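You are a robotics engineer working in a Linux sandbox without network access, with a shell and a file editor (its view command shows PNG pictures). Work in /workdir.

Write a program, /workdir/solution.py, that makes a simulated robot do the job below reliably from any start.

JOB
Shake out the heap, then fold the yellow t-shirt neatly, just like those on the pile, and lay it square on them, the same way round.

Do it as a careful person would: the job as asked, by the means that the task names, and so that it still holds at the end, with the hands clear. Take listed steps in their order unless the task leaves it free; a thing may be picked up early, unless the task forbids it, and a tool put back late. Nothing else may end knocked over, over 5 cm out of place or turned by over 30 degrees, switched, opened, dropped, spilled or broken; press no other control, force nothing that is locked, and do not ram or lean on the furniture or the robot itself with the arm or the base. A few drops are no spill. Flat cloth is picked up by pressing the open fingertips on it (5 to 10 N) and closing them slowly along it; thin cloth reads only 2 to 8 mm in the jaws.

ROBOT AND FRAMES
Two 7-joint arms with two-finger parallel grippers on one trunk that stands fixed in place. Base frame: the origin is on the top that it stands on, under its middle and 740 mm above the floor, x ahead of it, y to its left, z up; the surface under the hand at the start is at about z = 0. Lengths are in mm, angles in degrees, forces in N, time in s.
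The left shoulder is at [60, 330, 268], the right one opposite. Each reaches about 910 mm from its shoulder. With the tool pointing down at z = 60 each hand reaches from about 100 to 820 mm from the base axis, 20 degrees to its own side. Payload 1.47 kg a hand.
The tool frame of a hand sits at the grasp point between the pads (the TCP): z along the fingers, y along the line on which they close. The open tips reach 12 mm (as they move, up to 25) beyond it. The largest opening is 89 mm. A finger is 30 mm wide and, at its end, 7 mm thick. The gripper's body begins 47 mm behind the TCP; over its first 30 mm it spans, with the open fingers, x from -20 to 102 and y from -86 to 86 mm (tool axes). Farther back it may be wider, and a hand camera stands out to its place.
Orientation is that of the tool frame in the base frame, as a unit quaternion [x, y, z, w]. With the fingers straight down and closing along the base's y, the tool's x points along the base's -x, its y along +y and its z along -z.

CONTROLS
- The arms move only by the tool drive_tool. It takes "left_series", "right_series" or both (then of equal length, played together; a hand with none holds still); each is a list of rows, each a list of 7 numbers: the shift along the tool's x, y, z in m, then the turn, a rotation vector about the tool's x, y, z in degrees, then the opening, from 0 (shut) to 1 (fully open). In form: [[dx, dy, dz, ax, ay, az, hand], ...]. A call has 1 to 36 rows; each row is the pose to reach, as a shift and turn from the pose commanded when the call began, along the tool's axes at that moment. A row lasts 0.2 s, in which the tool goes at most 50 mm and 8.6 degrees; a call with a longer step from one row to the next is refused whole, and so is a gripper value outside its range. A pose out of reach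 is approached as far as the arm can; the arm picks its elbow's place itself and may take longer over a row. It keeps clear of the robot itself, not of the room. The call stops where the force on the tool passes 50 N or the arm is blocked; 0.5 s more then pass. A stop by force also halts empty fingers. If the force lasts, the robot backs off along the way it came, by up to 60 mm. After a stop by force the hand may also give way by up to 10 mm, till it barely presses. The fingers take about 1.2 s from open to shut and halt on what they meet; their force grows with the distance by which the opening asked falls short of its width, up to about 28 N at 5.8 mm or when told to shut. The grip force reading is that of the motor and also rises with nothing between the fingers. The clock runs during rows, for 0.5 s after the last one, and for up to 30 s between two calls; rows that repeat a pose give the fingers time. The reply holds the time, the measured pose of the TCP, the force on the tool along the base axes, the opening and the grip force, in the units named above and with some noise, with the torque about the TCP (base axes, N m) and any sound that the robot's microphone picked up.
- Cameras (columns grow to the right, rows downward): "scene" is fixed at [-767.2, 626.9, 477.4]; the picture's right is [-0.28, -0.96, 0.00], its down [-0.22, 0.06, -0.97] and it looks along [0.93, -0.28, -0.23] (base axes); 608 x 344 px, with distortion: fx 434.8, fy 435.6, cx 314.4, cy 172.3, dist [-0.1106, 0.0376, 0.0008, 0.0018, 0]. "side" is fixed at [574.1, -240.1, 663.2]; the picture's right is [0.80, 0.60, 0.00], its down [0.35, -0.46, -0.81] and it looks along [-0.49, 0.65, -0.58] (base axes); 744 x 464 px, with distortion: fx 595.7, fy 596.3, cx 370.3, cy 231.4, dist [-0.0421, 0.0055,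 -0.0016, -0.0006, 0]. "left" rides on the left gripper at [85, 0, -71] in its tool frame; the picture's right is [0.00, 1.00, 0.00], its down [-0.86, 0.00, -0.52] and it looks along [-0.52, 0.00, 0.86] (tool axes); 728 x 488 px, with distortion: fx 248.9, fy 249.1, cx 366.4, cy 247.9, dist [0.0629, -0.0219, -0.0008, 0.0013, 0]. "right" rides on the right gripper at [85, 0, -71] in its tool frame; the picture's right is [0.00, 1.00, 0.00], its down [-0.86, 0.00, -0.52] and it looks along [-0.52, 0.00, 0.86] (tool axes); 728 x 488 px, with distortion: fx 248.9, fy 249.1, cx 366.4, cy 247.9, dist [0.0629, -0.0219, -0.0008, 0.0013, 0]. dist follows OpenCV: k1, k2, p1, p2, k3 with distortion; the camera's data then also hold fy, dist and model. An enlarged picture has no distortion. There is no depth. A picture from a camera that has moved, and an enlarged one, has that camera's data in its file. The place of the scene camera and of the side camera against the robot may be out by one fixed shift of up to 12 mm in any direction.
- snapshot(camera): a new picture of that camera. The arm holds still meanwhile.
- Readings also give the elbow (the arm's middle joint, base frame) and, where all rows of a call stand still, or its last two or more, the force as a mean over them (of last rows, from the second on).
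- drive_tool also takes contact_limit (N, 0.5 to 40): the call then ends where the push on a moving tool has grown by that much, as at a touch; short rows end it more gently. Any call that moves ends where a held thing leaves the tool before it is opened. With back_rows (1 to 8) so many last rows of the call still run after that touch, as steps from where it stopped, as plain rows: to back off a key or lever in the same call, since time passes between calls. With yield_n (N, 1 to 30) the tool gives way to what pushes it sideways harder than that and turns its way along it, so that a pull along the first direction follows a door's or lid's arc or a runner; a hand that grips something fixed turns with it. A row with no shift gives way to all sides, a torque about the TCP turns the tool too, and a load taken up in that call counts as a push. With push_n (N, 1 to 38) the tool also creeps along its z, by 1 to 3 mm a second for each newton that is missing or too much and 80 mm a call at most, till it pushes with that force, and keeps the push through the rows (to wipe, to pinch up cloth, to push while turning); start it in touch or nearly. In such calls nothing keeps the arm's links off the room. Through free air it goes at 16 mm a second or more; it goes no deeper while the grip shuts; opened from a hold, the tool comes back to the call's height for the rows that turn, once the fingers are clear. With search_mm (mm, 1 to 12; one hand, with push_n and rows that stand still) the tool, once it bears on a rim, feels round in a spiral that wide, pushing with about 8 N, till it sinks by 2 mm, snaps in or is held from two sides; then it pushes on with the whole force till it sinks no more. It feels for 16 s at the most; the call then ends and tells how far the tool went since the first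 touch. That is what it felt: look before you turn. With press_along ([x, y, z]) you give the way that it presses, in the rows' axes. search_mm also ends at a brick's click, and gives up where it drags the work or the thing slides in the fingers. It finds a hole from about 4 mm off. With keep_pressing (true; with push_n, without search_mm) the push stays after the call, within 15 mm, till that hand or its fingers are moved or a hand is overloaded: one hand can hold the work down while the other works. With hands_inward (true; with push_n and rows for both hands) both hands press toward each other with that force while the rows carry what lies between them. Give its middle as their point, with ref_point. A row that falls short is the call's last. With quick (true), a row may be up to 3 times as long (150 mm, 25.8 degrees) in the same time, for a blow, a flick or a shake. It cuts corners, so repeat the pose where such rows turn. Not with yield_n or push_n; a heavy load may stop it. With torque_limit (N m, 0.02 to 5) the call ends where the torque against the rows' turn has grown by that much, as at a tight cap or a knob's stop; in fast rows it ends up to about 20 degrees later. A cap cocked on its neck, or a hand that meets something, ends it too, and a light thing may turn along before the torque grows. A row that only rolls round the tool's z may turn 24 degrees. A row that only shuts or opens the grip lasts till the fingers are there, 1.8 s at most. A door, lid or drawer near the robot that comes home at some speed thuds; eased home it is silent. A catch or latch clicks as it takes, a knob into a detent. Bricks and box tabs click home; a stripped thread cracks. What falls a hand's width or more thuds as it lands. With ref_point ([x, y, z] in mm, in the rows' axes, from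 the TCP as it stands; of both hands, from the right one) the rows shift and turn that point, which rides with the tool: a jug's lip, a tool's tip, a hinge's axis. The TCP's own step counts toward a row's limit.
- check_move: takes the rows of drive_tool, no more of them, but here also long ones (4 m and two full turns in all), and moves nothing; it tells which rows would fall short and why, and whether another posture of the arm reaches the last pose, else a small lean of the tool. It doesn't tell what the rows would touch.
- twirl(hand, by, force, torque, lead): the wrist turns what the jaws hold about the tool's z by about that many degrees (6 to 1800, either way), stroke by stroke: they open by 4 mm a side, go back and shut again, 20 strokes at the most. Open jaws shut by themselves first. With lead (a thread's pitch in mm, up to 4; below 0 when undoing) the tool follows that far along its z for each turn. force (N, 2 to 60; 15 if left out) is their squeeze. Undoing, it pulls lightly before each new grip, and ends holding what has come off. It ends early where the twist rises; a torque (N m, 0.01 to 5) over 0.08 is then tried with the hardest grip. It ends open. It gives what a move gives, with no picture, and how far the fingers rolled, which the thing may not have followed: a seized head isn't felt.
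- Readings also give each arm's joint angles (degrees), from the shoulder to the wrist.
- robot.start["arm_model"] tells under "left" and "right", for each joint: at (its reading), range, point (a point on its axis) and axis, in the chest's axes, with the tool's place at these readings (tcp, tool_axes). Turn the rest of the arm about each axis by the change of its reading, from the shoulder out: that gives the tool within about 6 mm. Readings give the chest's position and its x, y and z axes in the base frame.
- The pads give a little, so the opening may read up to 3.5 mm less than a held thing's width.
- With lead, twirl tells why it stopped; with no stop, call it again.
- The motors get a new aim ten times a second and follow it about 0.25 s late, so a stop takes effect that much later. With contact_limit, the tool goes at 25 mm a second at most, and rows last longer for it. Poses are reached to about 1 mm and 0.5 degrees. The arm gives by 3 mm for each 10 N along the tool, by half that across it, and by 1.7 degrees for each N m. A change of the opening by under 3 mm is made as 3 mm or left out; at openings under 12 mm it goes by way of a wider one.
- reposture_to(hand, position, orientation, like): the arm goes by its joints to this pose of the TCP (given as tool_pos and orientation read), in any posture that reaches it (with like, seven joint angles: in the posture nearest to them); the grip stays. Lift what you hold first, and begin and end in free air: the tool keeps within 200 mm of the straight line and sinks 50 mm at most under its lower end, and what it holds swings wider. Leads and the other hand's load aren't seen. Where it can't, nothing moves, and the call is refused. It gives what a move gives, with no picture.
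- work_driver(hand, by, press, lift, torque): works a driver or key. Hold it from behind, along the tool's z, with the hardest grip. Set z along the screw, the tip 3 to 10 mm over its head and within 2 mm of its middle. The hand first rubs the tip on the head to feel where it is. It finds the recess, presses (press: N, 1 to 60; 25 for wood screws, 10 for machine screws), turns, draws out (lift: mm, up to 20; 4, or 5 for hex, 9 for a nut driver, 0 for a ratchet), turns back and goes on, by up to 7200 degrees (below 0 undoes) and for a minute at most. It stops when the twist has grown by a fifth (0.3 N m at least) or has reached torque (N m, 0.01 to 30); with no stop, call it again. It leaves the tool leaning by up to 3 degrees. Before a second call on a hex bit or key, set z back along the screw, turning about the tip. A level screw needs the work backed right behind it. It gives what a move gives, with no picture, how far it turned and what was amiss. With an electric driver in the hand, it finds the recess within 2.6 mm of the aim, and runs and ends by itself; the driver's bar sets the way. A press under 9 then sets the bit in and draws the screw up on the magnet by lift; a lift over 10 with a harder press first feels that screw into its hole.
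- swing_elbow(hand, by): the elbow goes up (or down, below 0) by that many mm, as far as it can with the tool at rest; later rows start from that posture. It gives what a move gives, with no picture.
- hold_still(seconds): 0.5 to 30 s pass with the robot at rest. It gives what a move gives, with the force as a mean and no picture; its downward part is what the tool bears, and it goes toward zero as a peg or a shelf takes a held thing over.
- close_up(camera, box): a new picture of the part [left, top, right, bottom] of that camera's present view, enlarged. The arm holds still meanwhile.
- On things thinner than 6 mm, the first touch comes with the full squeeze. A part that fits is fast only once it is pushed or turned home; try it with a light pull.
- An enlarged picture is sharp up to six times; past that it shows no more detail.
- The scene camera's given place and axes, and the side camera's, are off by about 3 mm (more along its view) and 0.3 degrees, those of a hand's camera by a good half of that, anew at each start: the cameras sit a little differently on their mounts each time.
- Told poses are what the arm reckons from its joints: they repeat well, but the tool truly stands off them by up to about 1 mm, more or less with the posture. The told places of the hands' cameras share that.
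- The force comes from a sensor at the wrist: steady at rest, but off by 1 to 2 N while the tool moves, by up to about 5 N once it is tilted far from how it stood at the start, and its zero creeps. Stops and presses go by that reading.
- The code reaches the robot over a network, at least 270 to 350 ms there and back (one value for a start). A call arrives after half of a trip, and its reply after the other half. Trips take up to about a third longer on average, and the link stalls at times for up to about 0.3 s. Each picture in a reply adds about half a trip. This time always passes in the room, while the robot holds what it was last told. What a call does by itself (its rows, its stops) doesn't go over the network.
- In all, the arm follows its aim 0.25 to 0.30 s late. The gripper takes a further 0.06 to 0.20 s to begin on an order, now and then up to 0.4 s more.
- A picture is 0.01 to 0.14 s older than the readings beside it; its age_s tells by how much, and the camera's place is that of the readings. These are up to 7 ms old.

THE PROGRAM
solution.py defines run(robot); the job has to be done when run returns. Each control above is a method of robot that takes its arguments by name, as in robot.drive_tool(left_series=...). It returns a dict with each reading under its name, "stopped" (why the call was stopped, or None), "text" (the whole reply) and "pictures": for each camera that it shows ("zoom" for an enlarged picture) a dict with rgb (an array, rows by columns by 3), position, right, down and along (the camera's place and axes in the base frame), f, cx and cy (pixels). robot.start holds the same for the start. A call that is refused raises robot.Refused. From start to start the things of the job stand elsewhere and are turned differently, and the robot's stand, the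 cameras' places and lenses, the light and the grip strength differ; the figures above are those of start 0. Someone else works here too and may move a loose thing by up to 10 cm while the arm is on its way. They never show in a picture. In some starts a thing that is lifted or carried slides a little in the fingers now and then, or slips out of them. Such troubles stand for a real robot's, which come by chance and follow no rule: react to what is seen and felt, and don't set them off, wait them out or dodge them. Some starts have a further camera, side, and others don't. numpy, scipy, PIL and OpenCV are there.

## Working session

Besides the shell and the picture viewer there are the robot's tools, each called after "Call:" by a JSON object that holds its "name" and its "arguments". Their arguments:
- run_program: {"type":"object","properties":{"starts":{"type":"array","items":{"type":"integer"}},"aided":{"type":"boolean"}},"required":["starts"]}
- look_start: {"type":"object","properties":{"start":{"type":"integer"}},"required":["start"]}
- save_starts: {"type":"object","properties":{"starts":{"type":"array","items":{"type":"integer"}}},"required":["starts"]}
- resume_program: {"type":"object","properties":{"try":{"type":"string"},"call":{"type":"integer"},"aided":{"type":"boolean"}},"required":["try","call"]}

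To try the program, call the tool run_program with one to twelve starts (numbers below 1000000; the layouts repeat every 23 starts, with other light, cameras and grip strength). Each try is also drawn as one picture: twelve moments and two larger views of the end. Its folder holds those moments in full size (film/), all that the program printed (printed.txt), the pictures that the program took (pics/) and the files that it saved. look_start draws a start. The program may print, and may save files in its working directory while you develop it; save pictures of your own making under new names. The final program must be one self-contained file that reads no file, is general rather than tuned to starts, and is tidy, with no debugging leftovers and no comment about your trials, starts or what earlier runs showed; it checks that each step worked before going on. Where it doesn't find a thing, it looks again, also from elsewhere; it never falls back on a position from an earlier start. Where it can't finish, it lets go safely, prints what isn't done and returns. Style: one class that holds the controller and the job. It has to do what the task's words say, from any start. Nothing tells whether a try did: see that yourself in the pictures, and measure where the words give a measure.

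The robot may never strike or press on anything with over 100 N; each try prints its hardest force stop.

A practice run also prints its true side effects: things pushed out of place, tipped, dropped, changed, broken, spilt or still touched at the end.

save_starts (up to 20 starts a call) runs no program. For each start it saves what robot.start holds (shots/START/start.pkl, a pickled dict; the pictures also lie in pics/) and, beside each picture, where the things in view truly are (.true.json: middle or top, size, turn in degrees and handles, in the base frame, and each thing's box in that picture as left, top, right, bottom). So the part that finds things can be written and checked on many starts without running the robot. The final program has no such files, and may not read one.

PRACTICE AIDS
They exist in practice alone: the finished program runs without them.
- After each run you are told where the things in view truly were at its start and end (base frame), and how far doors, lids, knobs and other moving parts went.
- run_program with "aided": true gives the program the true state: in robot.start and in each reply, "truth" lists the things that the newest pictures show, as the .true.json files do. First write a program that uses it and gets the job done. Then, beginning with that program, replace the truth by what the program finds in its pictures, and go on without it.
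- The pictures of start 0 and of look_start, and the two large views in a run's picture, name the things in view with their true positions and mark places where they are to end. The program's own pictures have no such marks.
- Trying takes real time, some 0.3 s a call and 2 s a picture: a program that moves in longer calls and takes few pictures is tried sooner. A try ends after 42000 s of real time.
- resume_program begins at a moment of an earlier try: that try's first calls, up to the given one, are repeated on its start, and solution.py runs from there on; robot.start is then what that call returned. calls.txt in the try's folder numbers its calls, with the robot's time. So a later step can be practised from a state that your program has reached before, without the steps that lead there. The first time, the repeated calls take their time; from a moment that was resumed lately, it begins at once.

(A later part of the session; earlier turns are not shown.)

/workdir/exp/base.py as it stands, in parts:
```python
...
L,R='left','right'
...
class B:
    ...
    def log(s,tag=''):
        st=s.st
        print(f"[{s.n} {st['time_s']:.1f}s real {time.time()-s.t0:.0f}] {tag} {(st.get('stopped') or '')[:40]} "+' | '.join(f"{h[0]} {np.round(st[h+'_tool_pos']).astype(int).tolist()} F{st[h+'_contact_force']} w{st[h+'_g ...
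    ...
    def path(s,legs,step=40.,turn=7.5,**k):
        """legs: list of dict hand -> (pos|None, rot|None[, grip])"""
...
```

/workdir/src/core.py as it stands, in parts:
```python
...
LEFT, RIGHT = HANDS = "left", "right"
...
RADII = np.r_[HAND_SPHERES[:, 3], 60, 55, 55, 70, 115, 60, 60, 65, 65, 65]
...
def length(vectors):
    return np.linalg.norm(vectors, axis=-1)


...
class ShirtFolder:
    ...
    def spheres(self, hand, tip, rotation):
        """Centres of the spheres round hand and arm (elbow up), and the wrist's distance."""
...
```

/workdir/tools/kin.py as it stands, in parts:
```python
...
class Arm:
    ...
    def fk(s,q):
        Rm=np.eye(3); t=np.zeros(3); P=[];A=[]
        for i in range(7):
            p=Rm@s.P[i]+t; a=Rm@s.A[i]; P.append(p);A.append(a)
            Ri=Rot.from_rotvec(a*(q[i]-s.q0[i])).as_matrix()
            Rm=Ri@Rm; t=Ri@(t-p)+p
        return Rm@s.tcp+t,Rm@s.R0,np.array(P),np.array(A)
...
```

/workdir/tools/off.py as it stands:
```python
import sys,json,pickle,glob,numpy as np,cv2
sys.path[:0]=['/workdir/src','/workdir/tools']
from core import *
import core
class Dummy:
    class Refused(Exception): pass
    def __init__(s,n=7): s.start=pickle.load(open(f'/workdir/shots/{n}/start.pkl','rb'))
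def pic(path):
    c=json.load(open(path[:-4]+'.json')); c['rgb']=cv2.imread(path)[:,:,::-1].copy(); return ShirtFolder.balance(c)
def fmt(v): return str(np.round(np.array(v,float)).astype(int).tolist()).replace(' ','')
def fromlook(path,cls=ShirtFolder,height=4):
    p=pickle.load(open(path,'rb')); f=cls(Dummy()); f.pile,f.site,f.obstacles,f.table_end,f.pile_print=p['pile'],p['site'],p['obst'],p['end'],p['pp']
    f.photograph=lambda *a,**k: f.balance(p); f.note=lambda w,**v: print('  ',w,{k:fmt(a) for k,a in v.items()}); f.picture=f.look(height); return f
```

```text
truly, at the start (base frame, mm): yellow t-shirt middle [305.0, 305.0, 28.0], its own corners (two of the hem, then the upper outer ends) [[241.0, 320.0, 2.0], [274.0, 234.0, 2.0], [306.0, 208.0, 1.0], [257.0, 385.0, 1.0]], the middle of its top edge [406.0, 288.0, 2.0], 20% lying open; address label middle [495.0, 90.0, 75.0], turned -90.0 degrees; label feeder middle [521.0, 90.0, 38.0], turned -90.0 degrees; brown carton left top flap middle [382.0, -75.0, 8.0], turned to 0.0 degrees (shut 90.0, open 0.0); brown carton front top flap middle [386.0, -105.0, 2.0], turned to 0.0 degrees (shut 90.0, open 0.0); brown carton left wall middle [295.0, -75.0, 8.0], turned to 2.0 degrees (shut 90.0, open 0.0); brown carton middle [295.0, -105.0, 2.0], turned -90.0 degrees; brown carton left bottom flap middle [208.0, -75.0, 8.0], turned to 0.0 degrees (shut 90.0, open 0.0); brown carton front bottom flap middle [204.0, -105.0, 2.0], turned to 0.0 degrees (shut 90.0, open 0.0); folded yellow t-shirt middle [177.0, 584.0, 31.0], turned -96.0 degrees; brown carton back top flap middle [386.0, -265.0, 11.0], turned to 0.0 degrees (shut 90.0, open 0.0); folded yellow t-shirt middle [181.0, 578.0, 10.0], turned -96.0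 degrees; brown carton back wall middle [295.0, -265.0, 11.0], turned to 178.0 degrees (shut 90.0, open 0.0)
truly, at the end (base frame, mm): yellow t-shirt middle [309.0, 301.0, 20.0], its own corners (two of the hem, then the upper outer ends) [[382.0, 289.0, 2.0], [353.0, 383.0, 2.0], [293.0, 400.0, 1.0], [360.0, 209.0, 1.0]], the middle of its top edge [201.0, 306.0, 5.0], 23% lying open; folded yellow t-shirt middle [177.0, 584.0, 31.0], turned -96.0 degrees; folded yellow t-shirt middle [181.0, 578.0, 10.0], turned -96.0 degrees; brown carton back top flap middle [386.0, -265.0, 11.0], turned to 0.0 degrees (shut 90.0, open 0.0); brown carton back wall middle [295.0, -265.0, 11.0], turned to 178.0 degrees (shut 90.0, open 0.0); address label middle [495.0, 90.0, 75.0], turned -90.0 degrees; label feeder middle [521.0, 90.0, 38.0], turned -90.0 degrees; brown carton back bottom flap middle [204.0, -265.0, 11.0], turned to 0.0 degrees (shut 90.0, open 0.0); brown carton front top flap middle [386.0, -105.0, 2.0], turned to 0.0 degrees (shut 90.0, open 0.0); brown carton middle [295.0, -105.0, 2.0], turned -90.0 degrees; brown carton left top flap middle [382.0, -75.0, 8.0], turned to 0.0 degrees (shut 90.0, open 0.0); brown carton left wall middle [295.0, -75.0, 8.0], turned to 2.0 degrees (shut 90.0, open 0.0); brown carton front bottom flap middle [204.0, -105.0, 2.0], turned to 0.0 degrees (shut 90.0, open 0.0); brown carton left bottom flap middle [208.0, -75.0, 8.0], turned to 0.0 degrees (shut 90.0, open 0.0)
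truly, parts that move: brown carton left top flap turns from 90 (shut) to 0 (open) degrees: 0 at the start, 0 to 0 on the way, 0 at the end; brown carton front top flap turns from 90 (shut) to 0 (open) degrees: 0 at the start, 0 to 0 on the way, 0 at the end; brown carton left wall turns from 90 (shut) to 0 (open) degrees: 2 at the start, 2 to 2 on the way, 2 at the end; brown carton left bottom flap turns from 90 (shut) to 0 (open) degrees: 0 at the start, 0 to 0 on the way, 0 at the end; brown carton front bottom flap turns from 90 (shut) to 0 (open) degrees: 0 at the start, 0 to 0 on the way, 0 at the end; brown carton back top flap turns from 90 (shut) to 0 (open) degrees: 0 at the start, 0 to 0 on the way, 0 at the end; brown carton back wall turns from 90 (shut) to 0 (open) degrees: 178 at the start, 178 to 178 on the way, 178 at the end; brown carton back bottom flap turns from 90 (shut) to 0 (open) degrees: 0 at the start, 0 to 0 on the way, 0 at the end
<run_path>.ShirtFolder.Setback: the fingers closed on nothing

start 2: the program ran to its end; ended at 57 s after 26 calls; force stops 0; side effects: cs shirt is still touched; picture: runs/043_start2/film.png
truly, at the start (base frame, mm): yellow t-shirt middle [246.0, 215.0, 28.0], its own corners (two of the hem, then the upper outer ends) [[185.0, 241.0, 2.0], [203.0, 151.0, 2.0], [230.0, 120.0, 1.0], [212.0, 302.0, 1.0]], the middle of its top edge [342.0, 182.0, 2.0], 20% lying open; address label middle [495.0, -10.0, 75.0], turned -90.0 degrees; label feeder middle [521.0, -10.0, 38.0], turned -90.0 degrees; folded yellow t-shirt middle [266.0, 489.0, 31.0], turned -93.0 degrees; folded yellow t-shirt middle [270.0, 486.0, 10.0], turned -93.0 degrees; brown carton left top flap middle [382.0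, -175.0, 8.0], turned to 0.0 degrees (shut 90.0, open 0.0); brown carton left wall middle [295.0, -175.0, 8.0], turned to 2.0 degrees (shut 90.0, open 0.0); brown carton front top flap middle [386.0, -205.0, 2.0], turned to 0.0 degrees (shut 90.0, open 0.0); brown carton middle [295.0, -205.0, 2.0], turned -90.0 degrees; brown carton left bottom flap middle [207.0, -175.0, 8.0], turned to 0.0 degrees (shut 90.0, open 0.0); brown carton front bottom flap middle [204.0, -205.0, 2.0], turned to 0.0 degrees (shut 90.0, open 0.0)
truly, at the end (base frame, mm): yellow t-shirt middle [213.0, 228.0, 22.0], its own corners (two of the hem, then the upper outer ends) [[161.0, 270.0, 2.0], [145.0, 189.0, 2.0], [170.0, 129.0, 4.0], [206.0, 318.0, 1.0]], the middle of its top edge [308.0, 140.0, 5.0], 23% lying open; folded yellow t-shirt middle [266.0, 489.0, 31.0], turned -93.0 degrees; folded yellow t-shirt middle [270.0, 486.0, 10.0], turned -93.0 degrees; brown carton left bottom flap middle [207.0, -175.0, 8.0], turned to 0.0 degrees (shut 90.0, open 0.0); brown carton left wall middle [295.0, -175.0, 8.0], turned to 2.0 degrees (shut 90.0, open 0.0); brown carton front bottom flap middle [204.0, -205.0, 2.0], turned to 0.0 degrees (shut 90.0, open 0.0); address label middle [495.0, -10.0, 75.0], turned -90.0 degrees; brown carton middle [295.0, -205.0, 2.0], turned -90.0 degrees; brown carton left top flap middle [382.0, -175.0, 8.0], turned to 0.0 degrees (shut 90.0, open 0.0); label feeder middle [521.0, -10.0, 38.0], turned -90.0 degrees; brown carton front top flap middle [386.0, -205.0, 2.0], turned to 0.0 degrees (shut 90.0, open 0.0)
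truly, parts that move: brown carton left top flap turns from 90 (shut) to 0 (open) degrees: 0 at the start, 0 to 0 on the way, 0 at the end; brown carton left wall turns from 90 (shut) to 0 (open) degrees: 2 at the start, 2 to 2 on the way, 2 at the end; brown carton front top flap turns from 90 (shut) to 0 (open) degrees: 0 at the start, 0 to 0 on the way, 0 at the end; brown carton left bottom flap turns from 90 (shut) to 0 (open) degrees: 0 at the start, 0 to 0 on the way, 0 at the end; brown carton front bottom flap turns from 90 (shut) to 0 (open) degrees: 0 at the start, 0 to 0 on the way, 0 at the end; brown carton back top flap turns from 90 (shut) to 0 (open) degrees: 0 at the start, 0 to 0 on the way, 0 at the end; brown carton back wall turns from 90 (shut) to 0 (open) degrees: 178 at the start, 178 to 178 on the way, 178 at the end; brown carton back bottom flap turns from 90 (shut) to 0 (open) degrees: 0 at the start, 0 to 0 on the way, 0 at the end
<run_path>.ShirtFolder.Setback: the left hand fell short

start 5: the program ran to its end; ended at 57 s after 25 calls; force stops 0; side effects: none; picture: runs/043_start5/film.png
truly, at the start (base frame, mm): yellow t-shirt middle [245.0, 215.0, 28.0], its own corners (two of the hem, then the upper outer ends) [[183.0, 237.0, 2.0], [205.0, 148.0, 2.0], [234.0, 119.0, 1.0], [207.0, 300.0, 1.0]], the middle of its top edge [343.0, 187.0, 2.0], 20% lying open; folded yellow t-shirt middle [318.0, 478.0, 31.0], turned -88.0 degrees; address label middle [495.0, -10.0, 75.0], turned -90.0 degrees; folded yellow t-shirt middle [325.0, 478.0, 10.0], turned -88.0 degrees; label feeder middle [521.0, -10.0, 38.0], turned -90.0 degrees; brown carton left top flap middle [382.0, -175.0, 8.0], turned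 to 0.0 degrees (shut 90.0, open 0.0); brown carton left wall middle [295.0, -175.0, 8.0], turned to 2.0 degrees (shut 90.0, open 0.0); brown carton front top flap middle [386.0, -205.0, 2.0], turned to 0.0 degrees (shut 90.0, open 0.0); brown carton middle [295.0, -205.0, 2.0], turned -90.0 degrees; brown carton left bottom flap middle [207.0, -175.0, 8.0], turned to 0.0 degrees (shut 90.0, open 0.0)
truly, at the end (base frame, mm): yellow t-shirt middle [410.0, 186.0, 13.0], its own corners (two of the hem, then the upper outer ends) [[612.0, 230.0, 2.0], [594.0, 216.0, 9.0], [364.0, 284.0, 1.0], [433.0, 177.0, 1.0]], the middle of its top edge [252.0, 162.0, 6.0], 40% lying open; brown carton back top flap middle [386.0, -365.0, 11.0], turned to 0.0 degrees (shut 90.0, open 0.0); brown carton back wall middle [295.0, -365.0, 11.0], turned to 178.0 degrees (shut 90.0, open 0.0); brown carton front top flap middle [386.0, -205.0, 2.0], turned to 0.0 degrees (shut 90.0, open 0.0); brown carton middle [295.0, -205.0, 2.0], turned -90.0 degrees; brown carton left top flap middle [382.0, -175.0, 8.0], turned to 0.0 degrees (shut 90.0, open 0.0); brown carton left wall middle [295.0, -175.0, 8.0], turned to 2.0 degrees (shut 90.0, open 0.0); brown carton back bottom flap middle [204.0, -365.0, 11.0], turned to 0.0 degrees (shut 90.0, open 0.0); brown carton front bottom flap middle [204.0, -205.0, 2.0], turned to 0.0 degrees (shut 90.0, open 0.0); brown carton left bottom flap middle [207.0, -175.0, 8.0], turned to 0.0 degrees (shut 90.0, open 0.0); address label middle [495.0, -10.0, 75.0], turned -90.0 degrees; label feeder middle [521.0, -10.0, 38.0], turned -90.0 degrees
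truly, parts that move: brown carton left top flap turns from 90 (shut) to 0 (open) degrees: 0 at the start, 0 to 0 on the way, 0 at the end; brown carton left wall turns from 90 (shut) to 0 (open) degrees: 2 at the start, 2 to 2 on the way, 2 at the end; brown carton front top flap turns from 90 (shut) to 0 (open) degrees: 0 at the start, 0 to 0 on the way, 0 at the end; brown carton left bottom flap turns from 90 (shut) to 0 (open) degrees: 0 at the start, 0 to 0 on the way, 0 at the end; brown carton back top flap turns from 90 (shut) to 0 (open) degrees: 0 at the start, 0 to 0 on the way, 0 at the end; brown carton back wall turns from 90 (shut) to 0 (open) degrees: 178 at the start, 178 to 178 on the way, 178 at the end; brown carton back bottom flap turns from 90 (shut) to 0 (open) degrees: 0 at the start, 0 to 0 on the way, 0 at the end; brown carton front bottom flap turns from 90 (shut) to 0 (open) degrees: 0 at the start, 0 to 0 on the way, 0 at the end

start 7: the program ran to its end; ended at 59 s after 25 calls; force stops 0; side effects: none; picture: runs/043_start7/film.png
truly, at the start (base frame, mm): yellow t-shirt middle [266.0, 172.0, 28.0], its own corners (two of the hem, then the upper outer ends) [[201.0, 181.0, 2.0], [242.0, 99.0, 2.0], [276.0, 76.0, 1.0], [210.0, 247.0, 1.0]], the middle of its top edge [368.0, 167.0, 2.0], 20% lying open; address label middle [495.0, -10.0, 75.0], turned -90.0 degrees; label feeder middle [521.0, -10.0, 38.0], turned -90.0 degrees; folded yellow t-shirt middle [365.0, 474.0, 31.0], turned -89.0 degrees; brown carton left top flap middle [382.0, -175.0, 8.0], turned to 0.0 degrees (shut 90.0, open 0.0); folded yellow t-shirt middle [371.0, 474.0, 10.0], turned -89.0 degrees; brown carton front top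 flap middle [386.0, -205.0, 2.0], turned to 0.0 degrees (shut 90.0, open 0.0); brown carton left wall middle [295.0, -175.0, 8.0], turned to 2.0 degrees (shut 90.0, open 0.0); brown carton middle [295.0, -205.0, 2.0], turned -90.0 degrees; brown carton left bottom flap middle [207.0, -175.0, 8.0], turned to 0.0 degrees (shut 90.0, open 0.0); brown carton front bottom flap middle [204.0, -205.0, 2.0], turned to 0.0 degrees (shut 90.0, open 0.0)
truly, at the end (base frame, mm): yellow t-shirt middle [423.0, 196.0, 15.0], its own corners (two of the hem, then the upper outer ends) [[553.0, 243.0, 8.0], [594.0, 210.0, 10.0], [419.0, 208.0, 36.0], [441.0, 121.0, 1.0]], the middle of its top edge [261.0, 192.0, 6.0], 38% lying open; brown carton back top flap middle [386.0, -365.0, 11.0], turned to 0.0 degrees (shut 90.0, open 0.0); brown carton back wall middle [295.0, -365.0, 11.0], turned to 178.0 degrees (shut 90.0, open 0.0); brown carton front top flap middle [386.0, -205.0, 2.0], turned to 0.0 degrees (shut 90.0, open 0.0); brown carton middle [295.0, -205.0, 2.0], turned -90.0 degrees; brown carton left top flap middle [382.0, -175.0, 8.0], turned to 0.0 degrees (shut 90.0, open 0.0); brown carton left wall middle [295.0, -175.0, 8.0], turned to 2.0 degrees (shut 90.0, open 0.0); brown carton back bottom flap middle [204.0, -365.0, 11.0], turned to 0.0 degrees (shut 90.0, open 0.0); brown carton front bottom flap middle [204.0, -205.0, 2.0], turned to 0.0 degrees (shut 90.0, open 0.0); brown carton left bottom flap middle [207.0, -175.0, 8.0], turned to 0.0 degrees (shut 90.0, open 0.0); address label middle [495.0, -10.0, 75.0], turned -90.0 degrees; label feeder middle [521.0, -10.0, 38.0], turned -90.0 degrees
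truly, parts that move: brown carton left top flap turns from 90 (shut) to 0 (open) degrees: 0 at the start, 0 to 0 on the way, 0 at the end; brown carton front top flap turns from 90 (shut) to 0 (open) degrees: 0 at the start, 0 to 0 on the way, 0 at the end; brown carton left wall turns from 90 (shut) to 0 (open) degrees: 2 at the start, 2 to 2 on the way, 2 at the end; brown carton left bottom flap turns from 90 (shut) to 0 (open) degrees: 0 at the start, 0 to 0 on the way, 0 at the end; brown carton front bottom flap turns from 90 (shut) to 0 (open) degrees: 0 at the start, 0 to 0 on the way, 0 at the end; brown carton back top flap turns from 90 (shut) to 0 (open) degrees: 0 at the start, 0 to 0 on the way, 0 at the end; brown carton back wall turns from 90 (shut) to 0 (open) degrees: 178 at the start, 178 to 178 on the way, 178 at the end; brown carton back bottom flap turns from 90 (shut) to 0 (open) degrees: 0 at the start, 0 to 0 on the way, 0 at the end

start 14: the program ran to its end; ended at 80 s after 33 calls; force stops 1, the hardest at 55 N; side effects: cs shirt is still touched; picture: runs/043_start14/film.png
truly, at the start (base frame, mm): yellow t-shirt middle [220.0, 157.0, 28.0], its own corners (two of the hem, then the upper outer ends) [[159.0, 181.0, 2.0], [178.0, 92.0, 2.0], [206.0, 61.0, 1.0], [184.0, 243.0, 1.0]], the middle of its top edge [317.0, 126.0, 2.0], 20% lying open; folded yellow t-shirt middle [251.0, 435.0, 31.0], turned -96.0 degrees; folded yellow t-shirt middle [255.0, 429.0, 10.0], turned -96.0 degrees; brown carton back top flap middle [386.0, -415.0, 11.0], turned to 0.0 degrees (shut 90.0, open 0.0); brown carton front top flap middle [386.0, -255.0, 2.0], turned to 0.0 degrees (shut 90.0, open 0.0); brown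 carton left top flap middle [382.0, -225.0, 8.0], turned to 0.0 degrees (shut 90.0, open 0.0); address label middle [495.0, -60.0, 75.0], turned -90.0 degrees; label feeder middle [521.0, -60.0, 38.0], turned -90.0 degrees; brown carton back wall middle [295.0, -415.0, 11.0], turned to 178.0 degrees (shut 90.0, open 0.0); brown carton middle [295.0, -255.0, 2.0], turned -90.0 degrees; brown carton left wall middle [295.0, -225.0, 8.0], turned to 2.0 degrees (shut 90.0, open 0.0)
truly, at the end (base frame, mm): yellow t-shirt middle [380.0, 115.0, 130.0], its own corners (two of the hem, then the upper outer ends) [[389.0, 224.0, 172.0], [396.0, 220.0, 133.0], [296.0, 190.0, 1.0], [452.0, 76.0, 246.0]], the middle of its top edge [394.0, 10.0, 50.0], 19% lying open; address label middle [495.0, -60.0, 75.0], turned -90.0 degrees; label feeder middle [521.0, -60.0, 38.0], turned -90.0 degrees; folded yellow t-shirt middle [251.0, 435.0, 31.0], turned -96.0 degrees; folded yellow t-shirt middle [255.0, 429.0, 10.0], turned -96.0 degrees; brown carton left top flap middle [382.0, -225.0, 8.0], turned to 0.0 degrees (shut 90.0, open 0.0); brown carton left wall middle [295.0, -225.0, 8.0], turned to 2.0 degrees (shut 90.0, open 0.0)
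truly, parts that move: brown carton back top flap turns from 90 (shut) to 0 (open) degrees: 0 at the start, 0 to 0 on the way, 0 at the end; brown carton front top flap turns from 90 (shut) to 0 (open) degrees: 0 at the start, 0 to 0 on the way, 0 at the end; brown carton left top flap turns from 90 (shut) to 0 (open) degrees: 0 at the start, 0 to 0 on the way, 0 at the end; brown carton back wall turns from 90 (shut) to 0 (open) degrees: 178 at the start, 178 to 178 on the way, 178 at the end; brown carton left wall turns from 90 (shut) to 0 (open) degrees: 2 at the start, 2 to 2 on the way, 2 at the end; brown carton left bottom flap turns from 90 (shut) to 0 (open) degrees: 0 at the start, 0 to 0 on the way, 0 at the end; brown carton front bottom flap turns from 90 (shut) to 0 (open) degrees: 0 at the start, 0 to 0 on the way, 0 at the end; brown carton back bottom flap turns from 90 (shut) to 0 (open) degrees: 0 at the start, 0 to 0 on the way, 0 at the end
er the stop) (hand on the other arm); the commanded pose is now the measured one

start 3: the program ran to its end; ended at 77 s after 32 calls; force stops 0; side effects: none; picture: runs/043_start3/film.png
truly, at the start (base frame, mm): yellow t-shirt middle [260.0, 105.0, 28.0], its own corners (two of the hem, then the upper outer ends) [[195.0, 114.0, 2.0], [235.0, 31.0, 2.0], [269.0, 9.0, 1.0], [204.0, 180.0, 1.0]], the middle of its top edge [362.0, 98.0, 2.0], 20% lying open; address label middle [495.0, -110.0, 75.0], turned -90.0 degrees; label feeder middle [521.0, -110.0, 38.0], turned -90.0 degrees; folded yellow t-shirt middle [277.0, 376.0, 31.0], turned -85.0 degrees; folded yellow t-shirt middle [284.0, 379.0, 10.0], turned -85.0 degrees; brown carton left top flap middle [382.0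, -275.0, 8.0], turned to 0.0 degrees (shut 90.0, open 0.0); brown carton left wall middle [295.0, -275.0, 8.0], turned to 2.0 degrees (shut 90.0, open 0.0); brown carton front top flap middle [386.0, -305.0, 2.0], turned to 0.0 degrees (shut 90.0, open 0.0)
truly, at the end (base frame, mm): yellow t-shirt middle [316.0, 96.0, 14.0], its own corners (two of the hem, then the upper outer ends) [[448.0, 139.0, 7.0], [326.0, 235.0, 8.0], [285.0, 284.0, 31.0], [360.0, -115.0, 13.0]], the middle of its top edge [403.0, 102.0, 3.0], 37% lying open; folded yellow t-shirt middle [276.0, 377.0, 31.0], turned -86.0 degrees; address label middle [495.0, -110.0, 75.0], turned -90.0 degrees; folded yellow t-shirt middle [284.0, 379.0, 10.0], turned -85.0 degrees; brown carton left wall middle [295.0, -275.0, 8.0], turned to 2.0 degrees (shut 90.0, open 0.0); brown carton left top flap middle [382.0, -275.0, 8.0], turned to 0.0 degrees (shut 90.0, open 0.0); label feeder middle [521.0, -110.0, 38.0], turned -90.0 degrees; brown carton middle [295.0, -305.0, 2.0], turned -90.0 degrees; brown carton front top flap middle [386.0, -305.0, 2.0], turned to 0.0 degrees (shut 90.0, open 0.0); brown carton left bottom flap middle [208.0, -275.0, 8.0], turned to 0.0 degrees (shut 90.0, open 0.0); brown carton front bottom flap middle [204.0, -305.0, 2.0], turned to 0.0 degrees (shut 90.0, open 0.0); brown carton back wall middle [295.0, -465.0, 11.0], turned to 178.0 degrees (shut 90.0, open 0.0); brown carton back top flap middle [386.0, -465.0, 11.0], turned to 0.0 degrees (shut 90.0, open 0.0); brown carton back bottom flap middle [204.0, -465.0, 11.0], turned to 0.0 degrees (shut 90.0, open 0.0)
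truly, parts that move: brown carton left top flap turns from 90 (shut) to 0 (open) degrees: 0 at the start, 0 to 0 on the way, 0 at the end; brown carton left wall turns from 90 (shut) to 0 (open) degrees: 2 at the start, 2 to 2 on the way, 2 at the end; brown carton front top flap turns from 90 (shut) to 0 (open) degrees: 0 at the start, 0 to 0 on the way, 0 at the end; brown carton left bottom flap turns from 90 (shut) to 0 (open) degrees: 0 at the start, 0 to 0 on the way, 0 at the end; brown carton front bottom flap turns from 90 (shut) to 0 (open) degrees: 0 at the start, 0 to 0 on the way, 0 at the end; brown carton back top flap turns from 90 (shut) to 0 (open) degrees: 0 at the start, 0 to 0 on the way, 0 at the end; brown carton back wall turns from 90 (shut) to 0 (open) degrees: 178 at the start, 178 to 178 on the way, 178 at the end; brown carton back bottom flap turns from 90 (shut) to 0 (open) degrees: 0 at the start, 0 to 0 on the way, 0 at the end
ocked (forearm on something outside); the commanded pose is now the measured one

start 9: the program ran to its end; ended at 23 s after 13 calls; force stops 0; side effects: none; picture: runs/043_start9/film.png
truly, at the start (base frame, mm): yellow t-shirt middle [260.0, 129.0, 28.0], its own corners (two of the hem, then the upper outer ends) [[203.0, 163.0, 2.0], [208.0, 71.0, 2.0], [231.0, 37.0, 1.0], [238.0, 220.0, 1.0]], the middle of its top edge [351.0, 83.0, 2.0], 20% lying open; address label middle [495.0, -110.0, 75.0], turned -90.0 degrees; folded yellow t-shirt middle [325.0, 374.0, 31.0], turned -83.0 degrees; folded yellow t-shirt middle [332.0, 378.0, 10.0], turned -83.0 degrees; label feeder middle [521.0, -110.0, 38.0], turned -90.0 degrees; brown carton left top flap middle [382.0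, -275.0, 8.0], turned to 0.0 degrees (shut 90.0, open 0.0); brown carton left wall middle [295.0, -275.0, 8.0], turned to 2.0 degrees (shut 90.0, open 0.0)
truly, at the end (base frame, mm): yellow t-shirt middle [260.0, 129.0, 28.0], its own corners (two of the hem, then the upper outer ends) [[203.0, 163.0, 2.0], [208.0, 71.0, 2.0], [231.0, 37.0, 1.0], [238.0, 220.0, 1.0]], the middle of its top edge [351.0, 83.0, 2.0], 20% lying open; brown carton left top flap middle [382.0, -275.0, 8.0], turned to 0.0 degrees (shut 90.0, open 0.0); brown carton left wall middle [295.0, -275.0, 8.0], turned to 2.0 degrees (shut 90.0, open 0.0); brown carton front top flap middle [386.0, -305.0, 2.0], turned to 0.0 degrees (shut 90.0, open 0.0); brown carton middle [295.0, -305.0, 2.0], turned -90.0 degrees; address label middle [495.0, -110.0, 75.0], turned -90.0 degrees; folded yellow t-shirt middle [325.0, 374.0, 31.0], turned -83.0 degrees; brown carton left bottom flap middle [207.0, -275.0, 8.0], turned to 0.0 degrees (shut 90.0, open 0.0); brown carton front bottom flap middle [204.0, -305.0, 2.0], turned to 0.0 degrees (shut 90.0, open 0.0); brown carton back top flap middle [386.0, -465.0, 11.0], turned to 0.0 degrees (shut 90.0, open 0.0); brown carton back wall middle [295.0, -465.0, 11.0], turned to 178.0 degrees (shut 90.0, open 0.0); folded yellow t-shirt middle [332.0, 378.0, 10.0], turned -83.0 degrees; brown carton back bottom flap middle [203.0, -465.0, 11.0], turned to 0.0 degrees (shut 90.0, open 0.0); label feeder middle [521.0, -110.0, 38.0], turned -90.0 degrees
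truly, parts that move: brown carton left top flap turns from 90 (shut) to 0 (open) degrees: 0 at the start, 0 to 0 on the way, 0 at the end; brown carton left wall turns from 90 (shut) to 0 (open) degrees: 2 at the start, 2 to 2 on the way, 2 at the end; brown carton front top flap turns from 90 (shut) to 0 (open) degrees: 0 at the start, 0 to 0 on the way, 0 at the end; brown carton left bottom flap turns from 90 (shut) to 0 (open) degrees: 0 at the start, 0 to 0 on the way, 0 at the end; brown carton front bottom flap turns from 90 (shut) to 0 (open) degrees: 0 at the start, 0 to 0 on the way, 0 at the end; brown carton back top flap turns from 90 (shut) to 0 (open) degrees: 0 at the start, 0 to 0 on the way, 0 at the end; brown carton back wall turns from 90 (shut) to 0 (open) degrees: 178 at the start, 178 to 178 on the way, 178 at the end; brown carton back bottom flap turns from 90 (shut) to 0 (open) degrees: 0 at the start, 0 to 0 on the way, 0 at the end
<run_path>.ShirtFolder.Setback: the left hand fell short

start 12: the program ran to its end; ended at 76 s after 29 calls; force stops 0; side effects: cs shirt is still touched; picture: runs/043_start12/film.png
truly, at the start (base frame, mm): yellow t-shirt middle [233.0, 98.0, 28.0], its own corners (two of the hem, then the upper outer ends) [[170.0, 114.0, 2.0], [200.0, 28.0, 2.0], [232.0, 1.0, 1.0], [187.0, 179.0, 1.0]], the middle of its top edge [333.0, 80.0, 2.0], 20% lying open; folded yellow t-shirt middle [371.0, 363.0, 31.0], turned -82.0 degrees; address label middle [495.0, -110.0, 75.0], turned -90.0 degrees; folded yellow t-shirt middle [377.0, 368.0, 10.0], turned -82.0 degrees; label feeder middle [521.0, -110.0, 38.0], turned -90.0 degrees; brown carton left top flap middle [382.0,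 -275.0, 8.0], turned to 0.0 degrees (shut 90.0, open 0.0)
truly, at the end (base frame, mm): yellow t-shirt middle [419.0, 146.0, 244.0], its own corners (two of the hem, then the upper outer ends) [[440.0, 167.0, 120.0], [391.0, 285.0, 200.0], [356.0, 349.0, 244.0], [504.0, -60.0, 260.0]], the middle of its top edge [417.0, 130.0, 144.0], 18% lying open; address label middle [495.0, -110.0, 75.0], turned -90.0 degrees; label feeder middle [521.0, -110.0, 38.0], turned -90.0 degrees; folded yellow t-shirt middle [371.0, 363.0, 31.0], turned -82.0 degrees; folded yellow t-shirt middle [377.0, 368.0, 10.0], turned -82.0 degrees; brown carton left top flap middle [382.0, -275.0, 8.0], turned to 0.0 degrees (shut 90.0, open 0.0); brown carton front top flap middle [386.0, -305.0, 2.0], turned to 0.0 degrees (shut 90.0, open 0.0); brown carton left wall middle [295.0, -275.0, 8.0], turned to 2.0 degrees (shut 90.0, open 0.0); brown carton middle [295.0, -305.0, 2.0], turned -90.0 degrees
truly, parts that move: brown carton left top flap turns from 90 (shut) to 0 (open) degrees: 0 at the start, 0 to 0 on the way, 0 at the end; brown carton left wall turns from 90 (shut) to 0 (open) degrees: 2 at the start, 2 to 2 on the way, 2 at the end; brown carton front top flap turns from 90 (shut) to 0 (open) degrees: 0 at the start, 0 to 0 on the way, 0 at the end; brown carton left bottom flap turns from 90 (shut) to 0 (open) degrees: 0 at the start, 0 to 0 on the way, 0 at the end; brown carton front bottom flap turns from 90 (shut) to 0 (open) degrees: 0 at the start, 0 to 0 on the way, 0 at the end; brown carton back top flap turns from 90 (shut) to 0 (open) degrees: 0 at the start, 0 to 0 on the way, 0 at the end; brown carton back wall turns from 90 (shut) to 0 (open) degrees: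 178 at the start, 178 to 178 on the way, 178 at the end; brown carton back bottom flap turns from 90 (shut) to 0 (open) degrees: 0 at the start, 0 to 0 on the way, 0 at the end
ocked (forearm on something outside); the commanded pose is now the measured one

start 19: the program ran to its end; ended at 55 s after 25 calls; force stops 0; side effects: none; picture: runs/043_start19/film.png
truly, at the start (base frame, mm): yellow t-shirt middle [341.0, 138.0, 28.0], its own corners (two of the hem, then the upper outer ends) [[282.0, 166.0, 2.0], [295.0, 75.0, 2.0], [321.0, 43.0, 1.0], [312.0, 226.0, 1.0]], the middle of its top edge [436.0, 100.0, 2.0], 20% lying open; address label middle [495.0, -110.0, 75.0], turned -90.0 degrees; folded yellow t-shirt middle [367.0, 390.0, 31.0], turned -88.0 degrees; label feeder middle [521.0, -110.0, 38.0], turned -90.0 degrees; folded yellow t-shirt middle [374.0, 390.0, 10.0], turned -88.0 degrees; brown carton left top flap middle [382.0, -275.0, 8.0], turned to 0.0 degrees (shut 90.0, open 0.0); brown carton left wall middle [295.0, -275.0, 8.0], turned to 2.0 degrees (shut 90.0, open 0.0)
truly, at the end (base frame, mm): yellow t-shirt middle [437.0, 66.0, 18.0], its own corners (two of the hem, then the upper outer ends) [[558.0, 169.0, 2.0], [564.0, 145.0, 10.0], [336.0, 85.0, 1.0], [395.0, 104.0, 1.0]], the middle of its top edge [304.0, -17.0, 3.0], 31% lying open; brown carton left top flap middle [382.0, -275.0, 8.0], turned to 0.0 degrees (shut 90.0, open 0.0); brown carton left wall middle [295.0, -275.0, 8.0], turned to 2.0 degrees (shut 90.0, open 0.0); brown carton front top flap middle [386.0, -305.0, 2.0], turned to 0.0 degrees (shut 90.0, open 0.0); brown carton middle [295.0, -305.0, 2.0], turned -90.0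 degrees; address label middle [495.0, -110.0, 75.0], turned -90.0 degrees; brown carton left bottom flap middle [207.0, -275.0, 8.0], turned to 0.0 degrees (shut 90.0, open 0.0); brown carton front bottom flap middle [204.0, -305.0, 2.0], turned to 0.0 degrees (shut 90.0, open 0.0); brown carton back top flap middle [386.0, -465.0, 11.0], turned to 0.0 degrees (shut 90.0, open 0.0); brown carton back wall middle [295.0, -465.0, 11.0], turned to 178.0 degrees (shut 90.0, open 0.0); brown carton back bottom flap middle [203.0, -465.0, 11.0], turned to 0.0 degrees (shut 90.0, open 0.0); label feeder middle [521.0, -110.0, 38.0], turned -90.0 degrees
truly, parts that move: brown carton left top flap turns from 90 (shut) to 0 (open) degrees: 0 at the start, 0 to 0 on the way, 0 at the end; brown carton left wall turns from 90 (shut) to 0 (open) degrees: 2 at the start, 2 to 2 on the way, 2 at the end; brown carton front top flap turns from 90 (shut) to 0 (open) degrees: 0 at the start, 0 to 0 on the way, 0 at the end; brown carton left bottom flap turns from 90 (shut) to 0 (open) degrees: 0 at the start, 0 to 0 on the way, 0 at the end; brown carton front bottom flap turns from 90 (shut) to 0 (open) degrees: 0 at the start, 0 to 0 on the way, 0 at the end; brown carton back top flap turns from 90 (shut) to 0 (open) degrees: 0 at the start, 0 to 0 on the way, 0 at the end; brown carton back wall turns from 90 (shut) to 0 (open) degrees: 178 at the start, 178 to 178 on the way, 178 at the end; brown carton back bottom flap turns from 90 (shut) to 0 (open) degrees: 0 at the start, 0 to 0 on the way, 0 at the end
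```

```bash
cd /workdir; grep -H variant runs/043_start*/log.txt | sed -E 's/runs.043_start([0-9]+).*v=(.).*/\1:v\2/' | tr '\n' ' '; python3 - <<'E'
import glob,cv2,numpy as np
ims=[]
for s in (10,4,1,3,5,7,0,19):
    for f in sorted(glob.glob(f'runs/043_start{s}/v*.jpg'))[2:]:
        im=cv2.resize(cv2.imread(f)[:,40:680],(380,374),interpolation=cv2.INTER_AREA); cv2.putText(im,f'{s} '+f.split('/')[-1][:3],(2,14),0,0.55,(0,0,255),2); ims.append(im)
while len(ims)%4: ims.append(ims[0]*0)
cv2.imwrite('viz/a.jpg',np.vstack([np.hstack(ims[i:i+4]) for i in range(0,len(ims),4)]),[1,90])
E
for s in 14 3 12 9 2; do echo == $s; grep -E '^\[' runs/043_start$s/log.txt | tail -4 | head -2 | cut -c1-230; done
```

```text
0:v5 1:v3 10:v0 12:v1 14:v0 19:v5 2:v4 3:v1 4:v3 5:v2 7:v2 9:v4 == 14
[32 74s r873]   l[282,262,23]t27 F1 w1.6 r[303,127,7]t15 F9 w2.0 [24,-14,-29,167,27,41,72] [40,23,19,130,9,17,-50] drive push_n 
[33 80s r939]   l[360,207,300]t7 F1 w1.6 r[420,71,304]t19 F1 w2.0 [17,-36,7,134,-1,76,119] [62,-2,-9,108,-14,59,-33] drive  stopped in row 26 (right hand): the force on the tool passed its limit at 55 N (the readin
== 3
[31 75s r847]   l[252,256,69]t10 F1 w21.6 r[334,-134,69]t0 F0 w22.4 [28,-34,-12,170,-4,53,79] [21,-12,15,155,5,37,-70] drive  
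[32 77s r851]   l[252,257,124]t1 F0 w21.6 r[334,-132,126]t0 F1 w22.4 [24,-53,-4,171,-3,64,80] [22,-20,14,150,6,49,-71] drive  stopped in row 2 (left hand): the arm was blocked (forearm on something outside); the comm
== 12
[28 72s r789]   l[414,342,456]t0 F2 w3.8 r[542,-65,457]t14 F2 w3.2 [40,-20,-30,91,-10,106,72] [12,9,18,68,1,89,-79] drive quick 
[29 76s r871]   l[373,323,280]t1 F1 w3.5 r[503,-73,279]t0 F2 w3.2 [32,-36,-23,134,-13,81,78] [13,7,18,97,-2,77,-76] drive  stopped in row 13 (left hand): the arm was blocked (forearm on something outside); the com
== 9
[12 20s r18] # pinch g={l:([171,158,0] [1,-25] 93.2)}
[13 22s r20]   l[273,123,248]t20 F0 w88.8 r[350,-300,300]t0 F0 w88.8 [37,-43,-7,149,15,69,90] [5,-37,1,134,0,83,6] repos  stopped (left hand): the arm was blocked (forearm on something outside); the commanded pos
== 2
[25 56s r595]   l[143,284,23]t39 F0 w3.6 r[169,157,8]t15 F8 w2.3 [16,-16,-20,172,8,60,94] [77,19,0,135,25,14,-47] drive push_n 
[26 57s r626]   l[142,284,23]t38 F1 w3.6 r[168,157,17]t17 F0 w2.3 [16,-16,-20,172,8,60,94] [80,17,-1,137,23,10,-45] drive  left hand out of reach, approached as far as the arm can: row 1 (row 1: the arm would meet the robot's body
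```

View /workdir/viz/a.jpg

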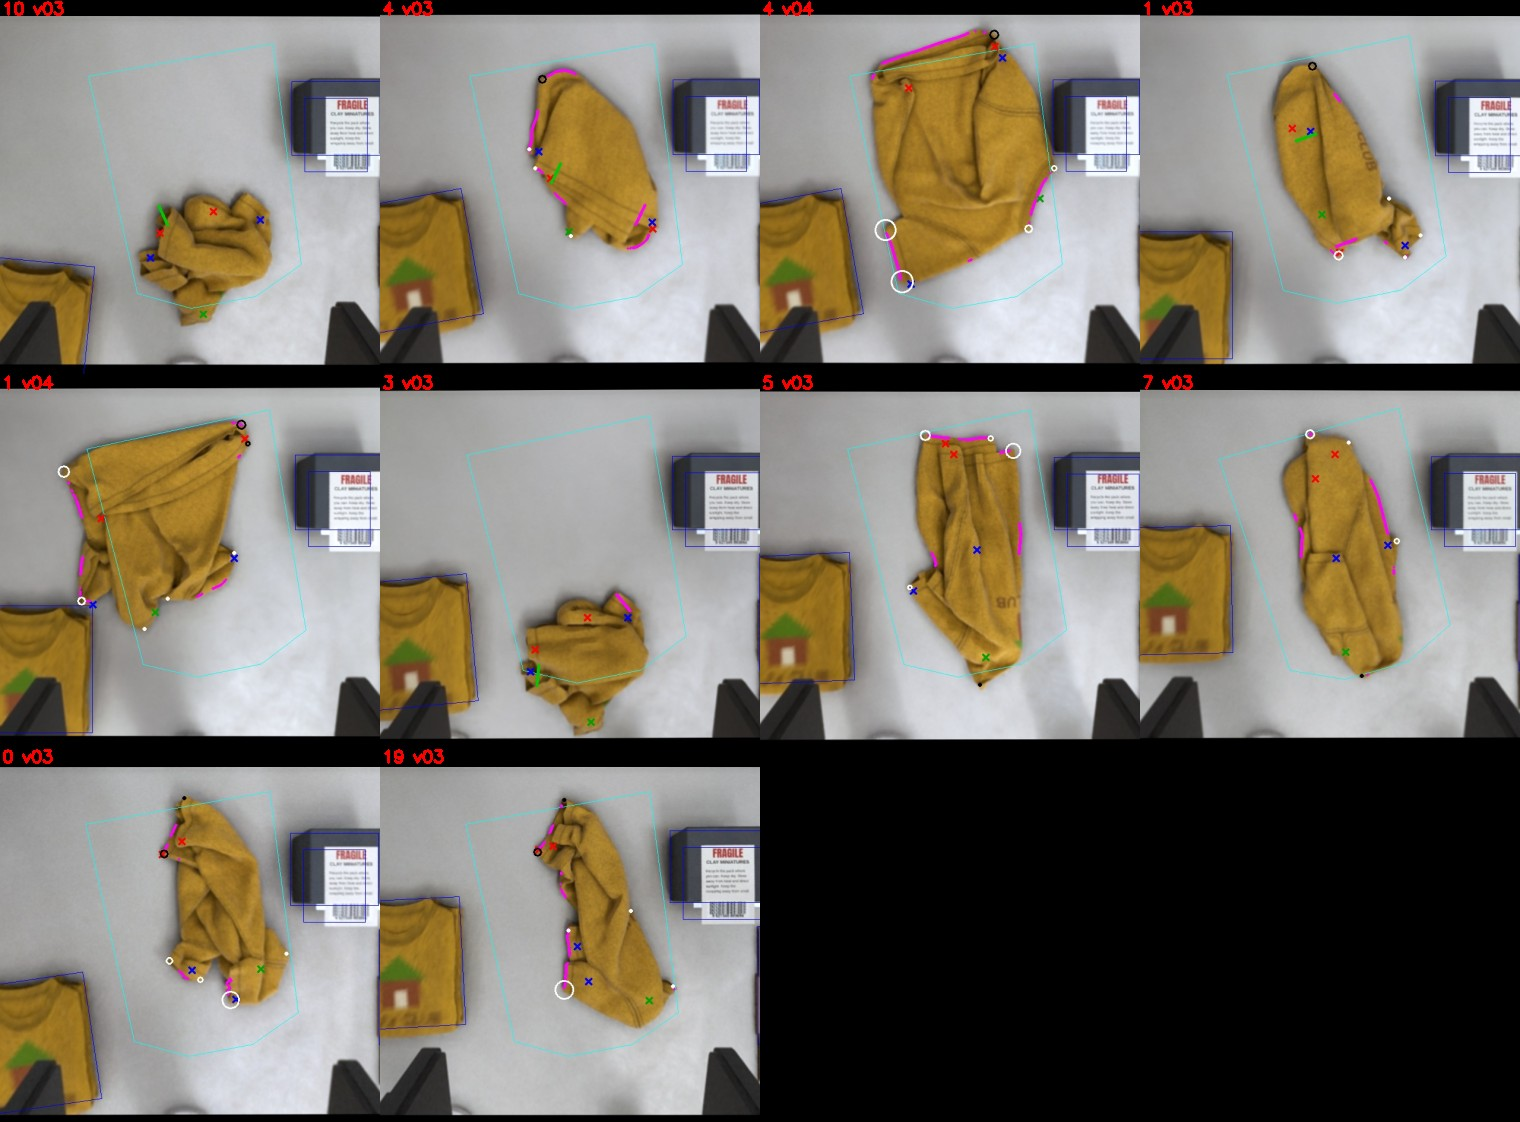

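```bash
cd /workdir && cat tools/kin.py | head -30; for s in 0 4 2 7 3 9; do echo -n "$s: "; awk '/>> fold_side|>> fold_in_half/{f=1} f&&/# pinch/{gsub(/.*g=/,""); gsub(/\[[0-9,-]*\] /,""); printf "%s ",$0} f&&/push_n/{printf "%s/%s | ",$6,$9; f=0}' runs/042_start$s/log.txt; grep survey runs/042_start$s/log.txt | sed -E 's/.*pile=(\([^)]*\)).*site=(\[[^]]*\]).*/\1 \2/'; done; grep -h -B1 '!!\|stopped in\|stopped (' runs/04[23]_start*/log.txt | grep -E 'other arm|outside' | grep -v '#' | sed -E 's/the commanded.*//; s/\(the readings[^)]*\)//; s/the arm was blocked//; s/ F[0-9]+//g; s/^\[[^]]*\] *//' | cut -c1-210
```

```text
import numpy as np,pickle,sys
from scipy.spatial.transform import Rotation as Rot
sys.path.insert(0,'/workdir/exp')
from base import down
ST=pickle.load(open('/workdir/shots/7/start.pkl','rb'))
class Arm:
    def __init__(s,h,st=ST):
        m=st['arm_model'][h]; s.q0=np.radians(m['at']); s.lim=np.radians(m['range'])
        s.P=np.array(m['point'])+[0,0,268]; s.A=np.array(m['axis']); s.A/=np.linalg.norm(s.A,axis=1)[:,None]
        s.tcp=np.array(m['tcp'])+[0,0,268]; s.R0=Rot.from_matrix(np.array(m['tool_axes']).T).as_matrix()
    def fk(s,q):
        Rm=np.eye(3); t=np.zeros(3); P=[];A=[]
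        for i in range(7):
            p=Rm@s.P[i]+t; a=Rm@s.A[i]; P.append(p);A.append(a)
            Ri=Rot.from_rotvec(a*(q[i]-s.q0[i])).as_matrix()
            Rm=Ri@Rm; t=Ri@(t-p)+p
        return Rm@s.tcp+t,Rm@s.R0,np.array(P),np.array(A)
    def ik(s,p,R,q,it=60):
        q=q.copy(); R=R.as_matrix()
        for _ in range(it):
            t,Rm,P,A=s.fk(q)
            e=np.r_[(p-t)/300,Rot.from_matrix(R@Rm.T).as_rotvec()]
            J=np.vstack([np.cross(A,t-P).T/300,A.T])
            Ji=J.T@np.linalg.inv(J@J.T+1e-3*np.eye(6))
            mid=s.lim.mean(1); half=(s.lim[:,1]-s.lim[:,0])/2
            g=-((q-mid)/half)**9*0.1-0.2*q*np.array([0,0,1,0,.5,0,0])
            dq=Ji@e+(np.eye(7)-np.linalg.pinv(J)@J)@g
            q=np.clip(q+dq*min(1,0.3/np.abs(dq).max()),s.lim[:,0],s.lim[:,1])
        t,Rm,P,A=s.fk(q)
        return q,np.linalg.norm(p-t),np.degrees(Rot.from_matrix(R@Rm.T).magnitude()),P
0: {l:(40.8) r:(10.8)} w4.8/w2.9 | {l:(19.6) r:(44.6)} w4.1/w2.9 | {l:(19.6) r:(69.6)} w3.6/w5.5 | {l:(95.3) r:(-54.7)} w6.5/w1.9 | ([233,574,8] [108,89] 35.1) [220,270,10]
4: {l:(39.5) r:(34.5)} w4.0/w4.8 | {l:(9.5) r:(59.5)} w3.2/w7.2 | {l:(71.3) r:(-63.7)} w2.1/w3.2 | ([291,580,10] [107,89] 38.2) [220,270,10]
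2: {l:(38.7) r:(33.7)} w2.9/w4.0 | {l:(8.7) r:(8.7)} w4.0/w4.4 | {l:(82.6) r:(-67.4)} w2.0/w2.9 | ([265,489,-2] [108,90] 35.5) [230,170,8]
7: {l:(47.6) r:(17.6)} w2.4/w3.6 | {l:(17.6) r:(42.6)} w4.0/w3.6 | {l:(78.3) r:(-56.7)} w3.6/w4.0 | ([366,473,1] [107,89] 35.3) [230,150,14]
3: {l:(44.5) r:(14.5)} w2.9/w3.6 | {l:(14.5) r:(14.5)} w3.6/w4.4 | {l:(88.9) r:(-61.1)} w2.3/w3.6 | ([278,375,5] [108,90] 36.3) [220,55,12]
9: {l:(43.7) r:(38.7)} w6.0/w6.4 | {l:(13.7) r:(13.7)} w3.2/w2.8 | {l:(87.7) r:(-62.3)} w2.4/w3.6 | ([321,378,7] [107,89] 33.8) [210,50,14]
l[406,411,94]t0 w35.5 r[214,450,94]t30 w36.0 [-5,-12,-8,150,-2,42,-22] [77,52,2,70,-1,28,-1] drive  stopped in row 2 (left hand):  (arm near the other arm); 
l[420,507,69]t0 w36.0 r[201,425,69]t18 w36.0 [-8,0,-18,142,0,38,-6] [76,56,4,60,0,46,13] drive  stopped in row 3 (left hand):  (arm near the other arm); 
l[191,225,99]t15 w21.8 r[318,-166,101]t0 w22.1 [32,-45,-2,170,5,68,136] [42,-24,-10,158,-6,45,-71] drive  stopped in row 2 (left hand):  (forearm on something outside); the comm
l[373,323,280]t1 w3.5 r[503,-73,279]t0 w3.2 [32,-36,-23,134,-13,81,78] [13,7,18,97,-2,77,-76] drive  stopped in row 13 (left hand):  (forearm on something outside); the com
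<run_path>.ShirtFolder.Setback: stopped in row 13 (left hand):  (forearm on something outside); 
<run_path>.ShirtFolder.Setback: stopped in row 26 (right hand): the force on the tool passed its limit at 55 N  (hand on the other arm); 
l[252,257,124]t1 w21.6 r[334,-132,126]t0 w22.4 [24,-53,-4,171,-3,64,80] [22,-20,14,150,6,49,-71] drive  stopped in row 2 (left hand):  (forearm on something outside); the comm
<run_path>.ShirtFolder.Setback: stopped in row 2 (left hand):  (forearm on something outside); 
l[273,123,248]t20 w88.8 r[350,-300,300]t0 w88.8 [37,-43,-7,149,15,69,90] [5,-37,1,134,0,83,6] repos  stopped (left hand):  (forearm on something outside); 
```

```bash
cd /workdir && cat > tools/coll.py <<'E'
import sys,re,glob; sys.path.insert(0,'/workdir/tools')
from kin import *
from off import *
A={h:Arm(h) for h in HANDS}; f=ShirtFolder(Dummy(7)); rec=[]
for p in sorted(sum([glob.glob(f'/workdir/runs/{r}_start*/log.txt') for r in sys.argv[1].split(',')],[])):
    T=open(p).read(); m=re.search(r'survey end=\[(\d+),(\d+)\]',T)
    if not m: continue
    for l in T.split('\n'):
        q=re.findall(r'\[(-?\d+(?:,-?\d+){6})\]',l)
        if len(q)!=2: continue
        q=[np.array(x.split(','),float) for x in q]; w=[float(x) for x in re.findall(r' w([\d.]+)',l)]; S={};P={}
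        for h,qq,ww in zip(HANDS,q,w):
            t,R,P[h],_=A[h].fk(np.radians(qq)); R=Rotation.from_matrix(R); f.opening[h]=ww; S[h]=f.spheres(h,t+R.apply([0,0,23]),R)[0][0]
        D=length(S[LEFT][:,None]-S[RIGHT])-RADII-RADII[:,None]; k=np.unravel_index(D.argmin(),D.shape)
        rec.append((p.split('/')[-2],l[1:l.index(' ')],int(m.group(2))-P[LEFT][3][1],int(m.group(2))-S[LEFT][16][1],D.min(),k,'outside' in l,'other arm' in l,q[0],P[LEFT][3]))
print('wall: true elbow gap, model gap')
for r in sorted(rec,key=lambda r:r[2])[:14]+[r for r in rec if r[6] and r[2]>110]: print(r[0],r[1],round(r[2]),round(r[3]),'HIT'*r[6],fmt(r[8]),fmt(r[9]))
print('arms')
for r in sorted(rec,key=lambda r:r[4])[:10]+[r for r in rec if r[7]]: print(r[0],r[1],round(r[4]),fmt(r[5]),'HIT'*r[7])
E
python3 tools/coll.py 042,043
```

```text
wall: true elbow gap, model gap
043_start14 20 88 142  [67,-45,-21,163,-12,63,-37] [10,496,510]
043_start14 21 88 132  [69,-45,-17,155,-12,70,-34] [13,496,511]
043_start9 13 102 134 HIT [37,-43,-7,149,15,69,90] [-65,432,518]
042_start19 50 108 120  [26,-53,-2,168,14,75,120] [-121,420,486]
042_start19 51 108 120  [26,-53,-2,168,14,75,120] [-121,420,486]
042_start19 52 108 120  [26,-53,-2,168,14,75,120] [-121,420,486]
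042_start12 54 108 128  [31,-46,-5,167,19,82,130] [-87,424,509]
042_start12 55 108 128  [31,-46,-5,167,19,82,130] [-87,424,509]
042_start12 56 108 128  [31,-46,-5,167,19,82,130] [-87,424,509]
042_start12 81 110 119 HIT [32,-45,-2,170,5,68,136] [-83,422,512]
042_start12 82 110 119  [32,-45,-2,170,5,68,136] [-83,422,512]
042_start12 87 111 130  [22,-63,-3,159,10,91,128] [-159,421,448]
042_start12 88 111 131  [22,-63,-3,158,10,90,128] [-159,421,448]
042_start12 89 111 131  [22,-63,-3,158,10,90,128] [-159,421,448]
042_start12 81 110 119 HIT [32,-45,-2,170,5,68,136] [-83,422,512]
043_start12 29 114 199 HIT [32,-36,-23,134,-13,81,78] [-42,418,533]
043_start3 32 116 132 HIT [24,-53,-4,171,-3,64,80] [-123,416,486]
arms
042_start12 144 -13 [5,4] 
042_start0 254 -6 [5,0] 
043_start14 33 -4 [5,4] 
042_start12 143 -4 [5,4] 
042_start0 255 -3 [5,0] 
042_start3 162 1 [5,5] 
042_start2 170 1 [6,5] 
042_start10 104 1 [2,3] 
043_start4 36 2 [5,4] 
042_start9 224 2 [14,11] 
042_start0 46 9 [13,11] HIT
042_start10 156 15 [18,11] HIT
```

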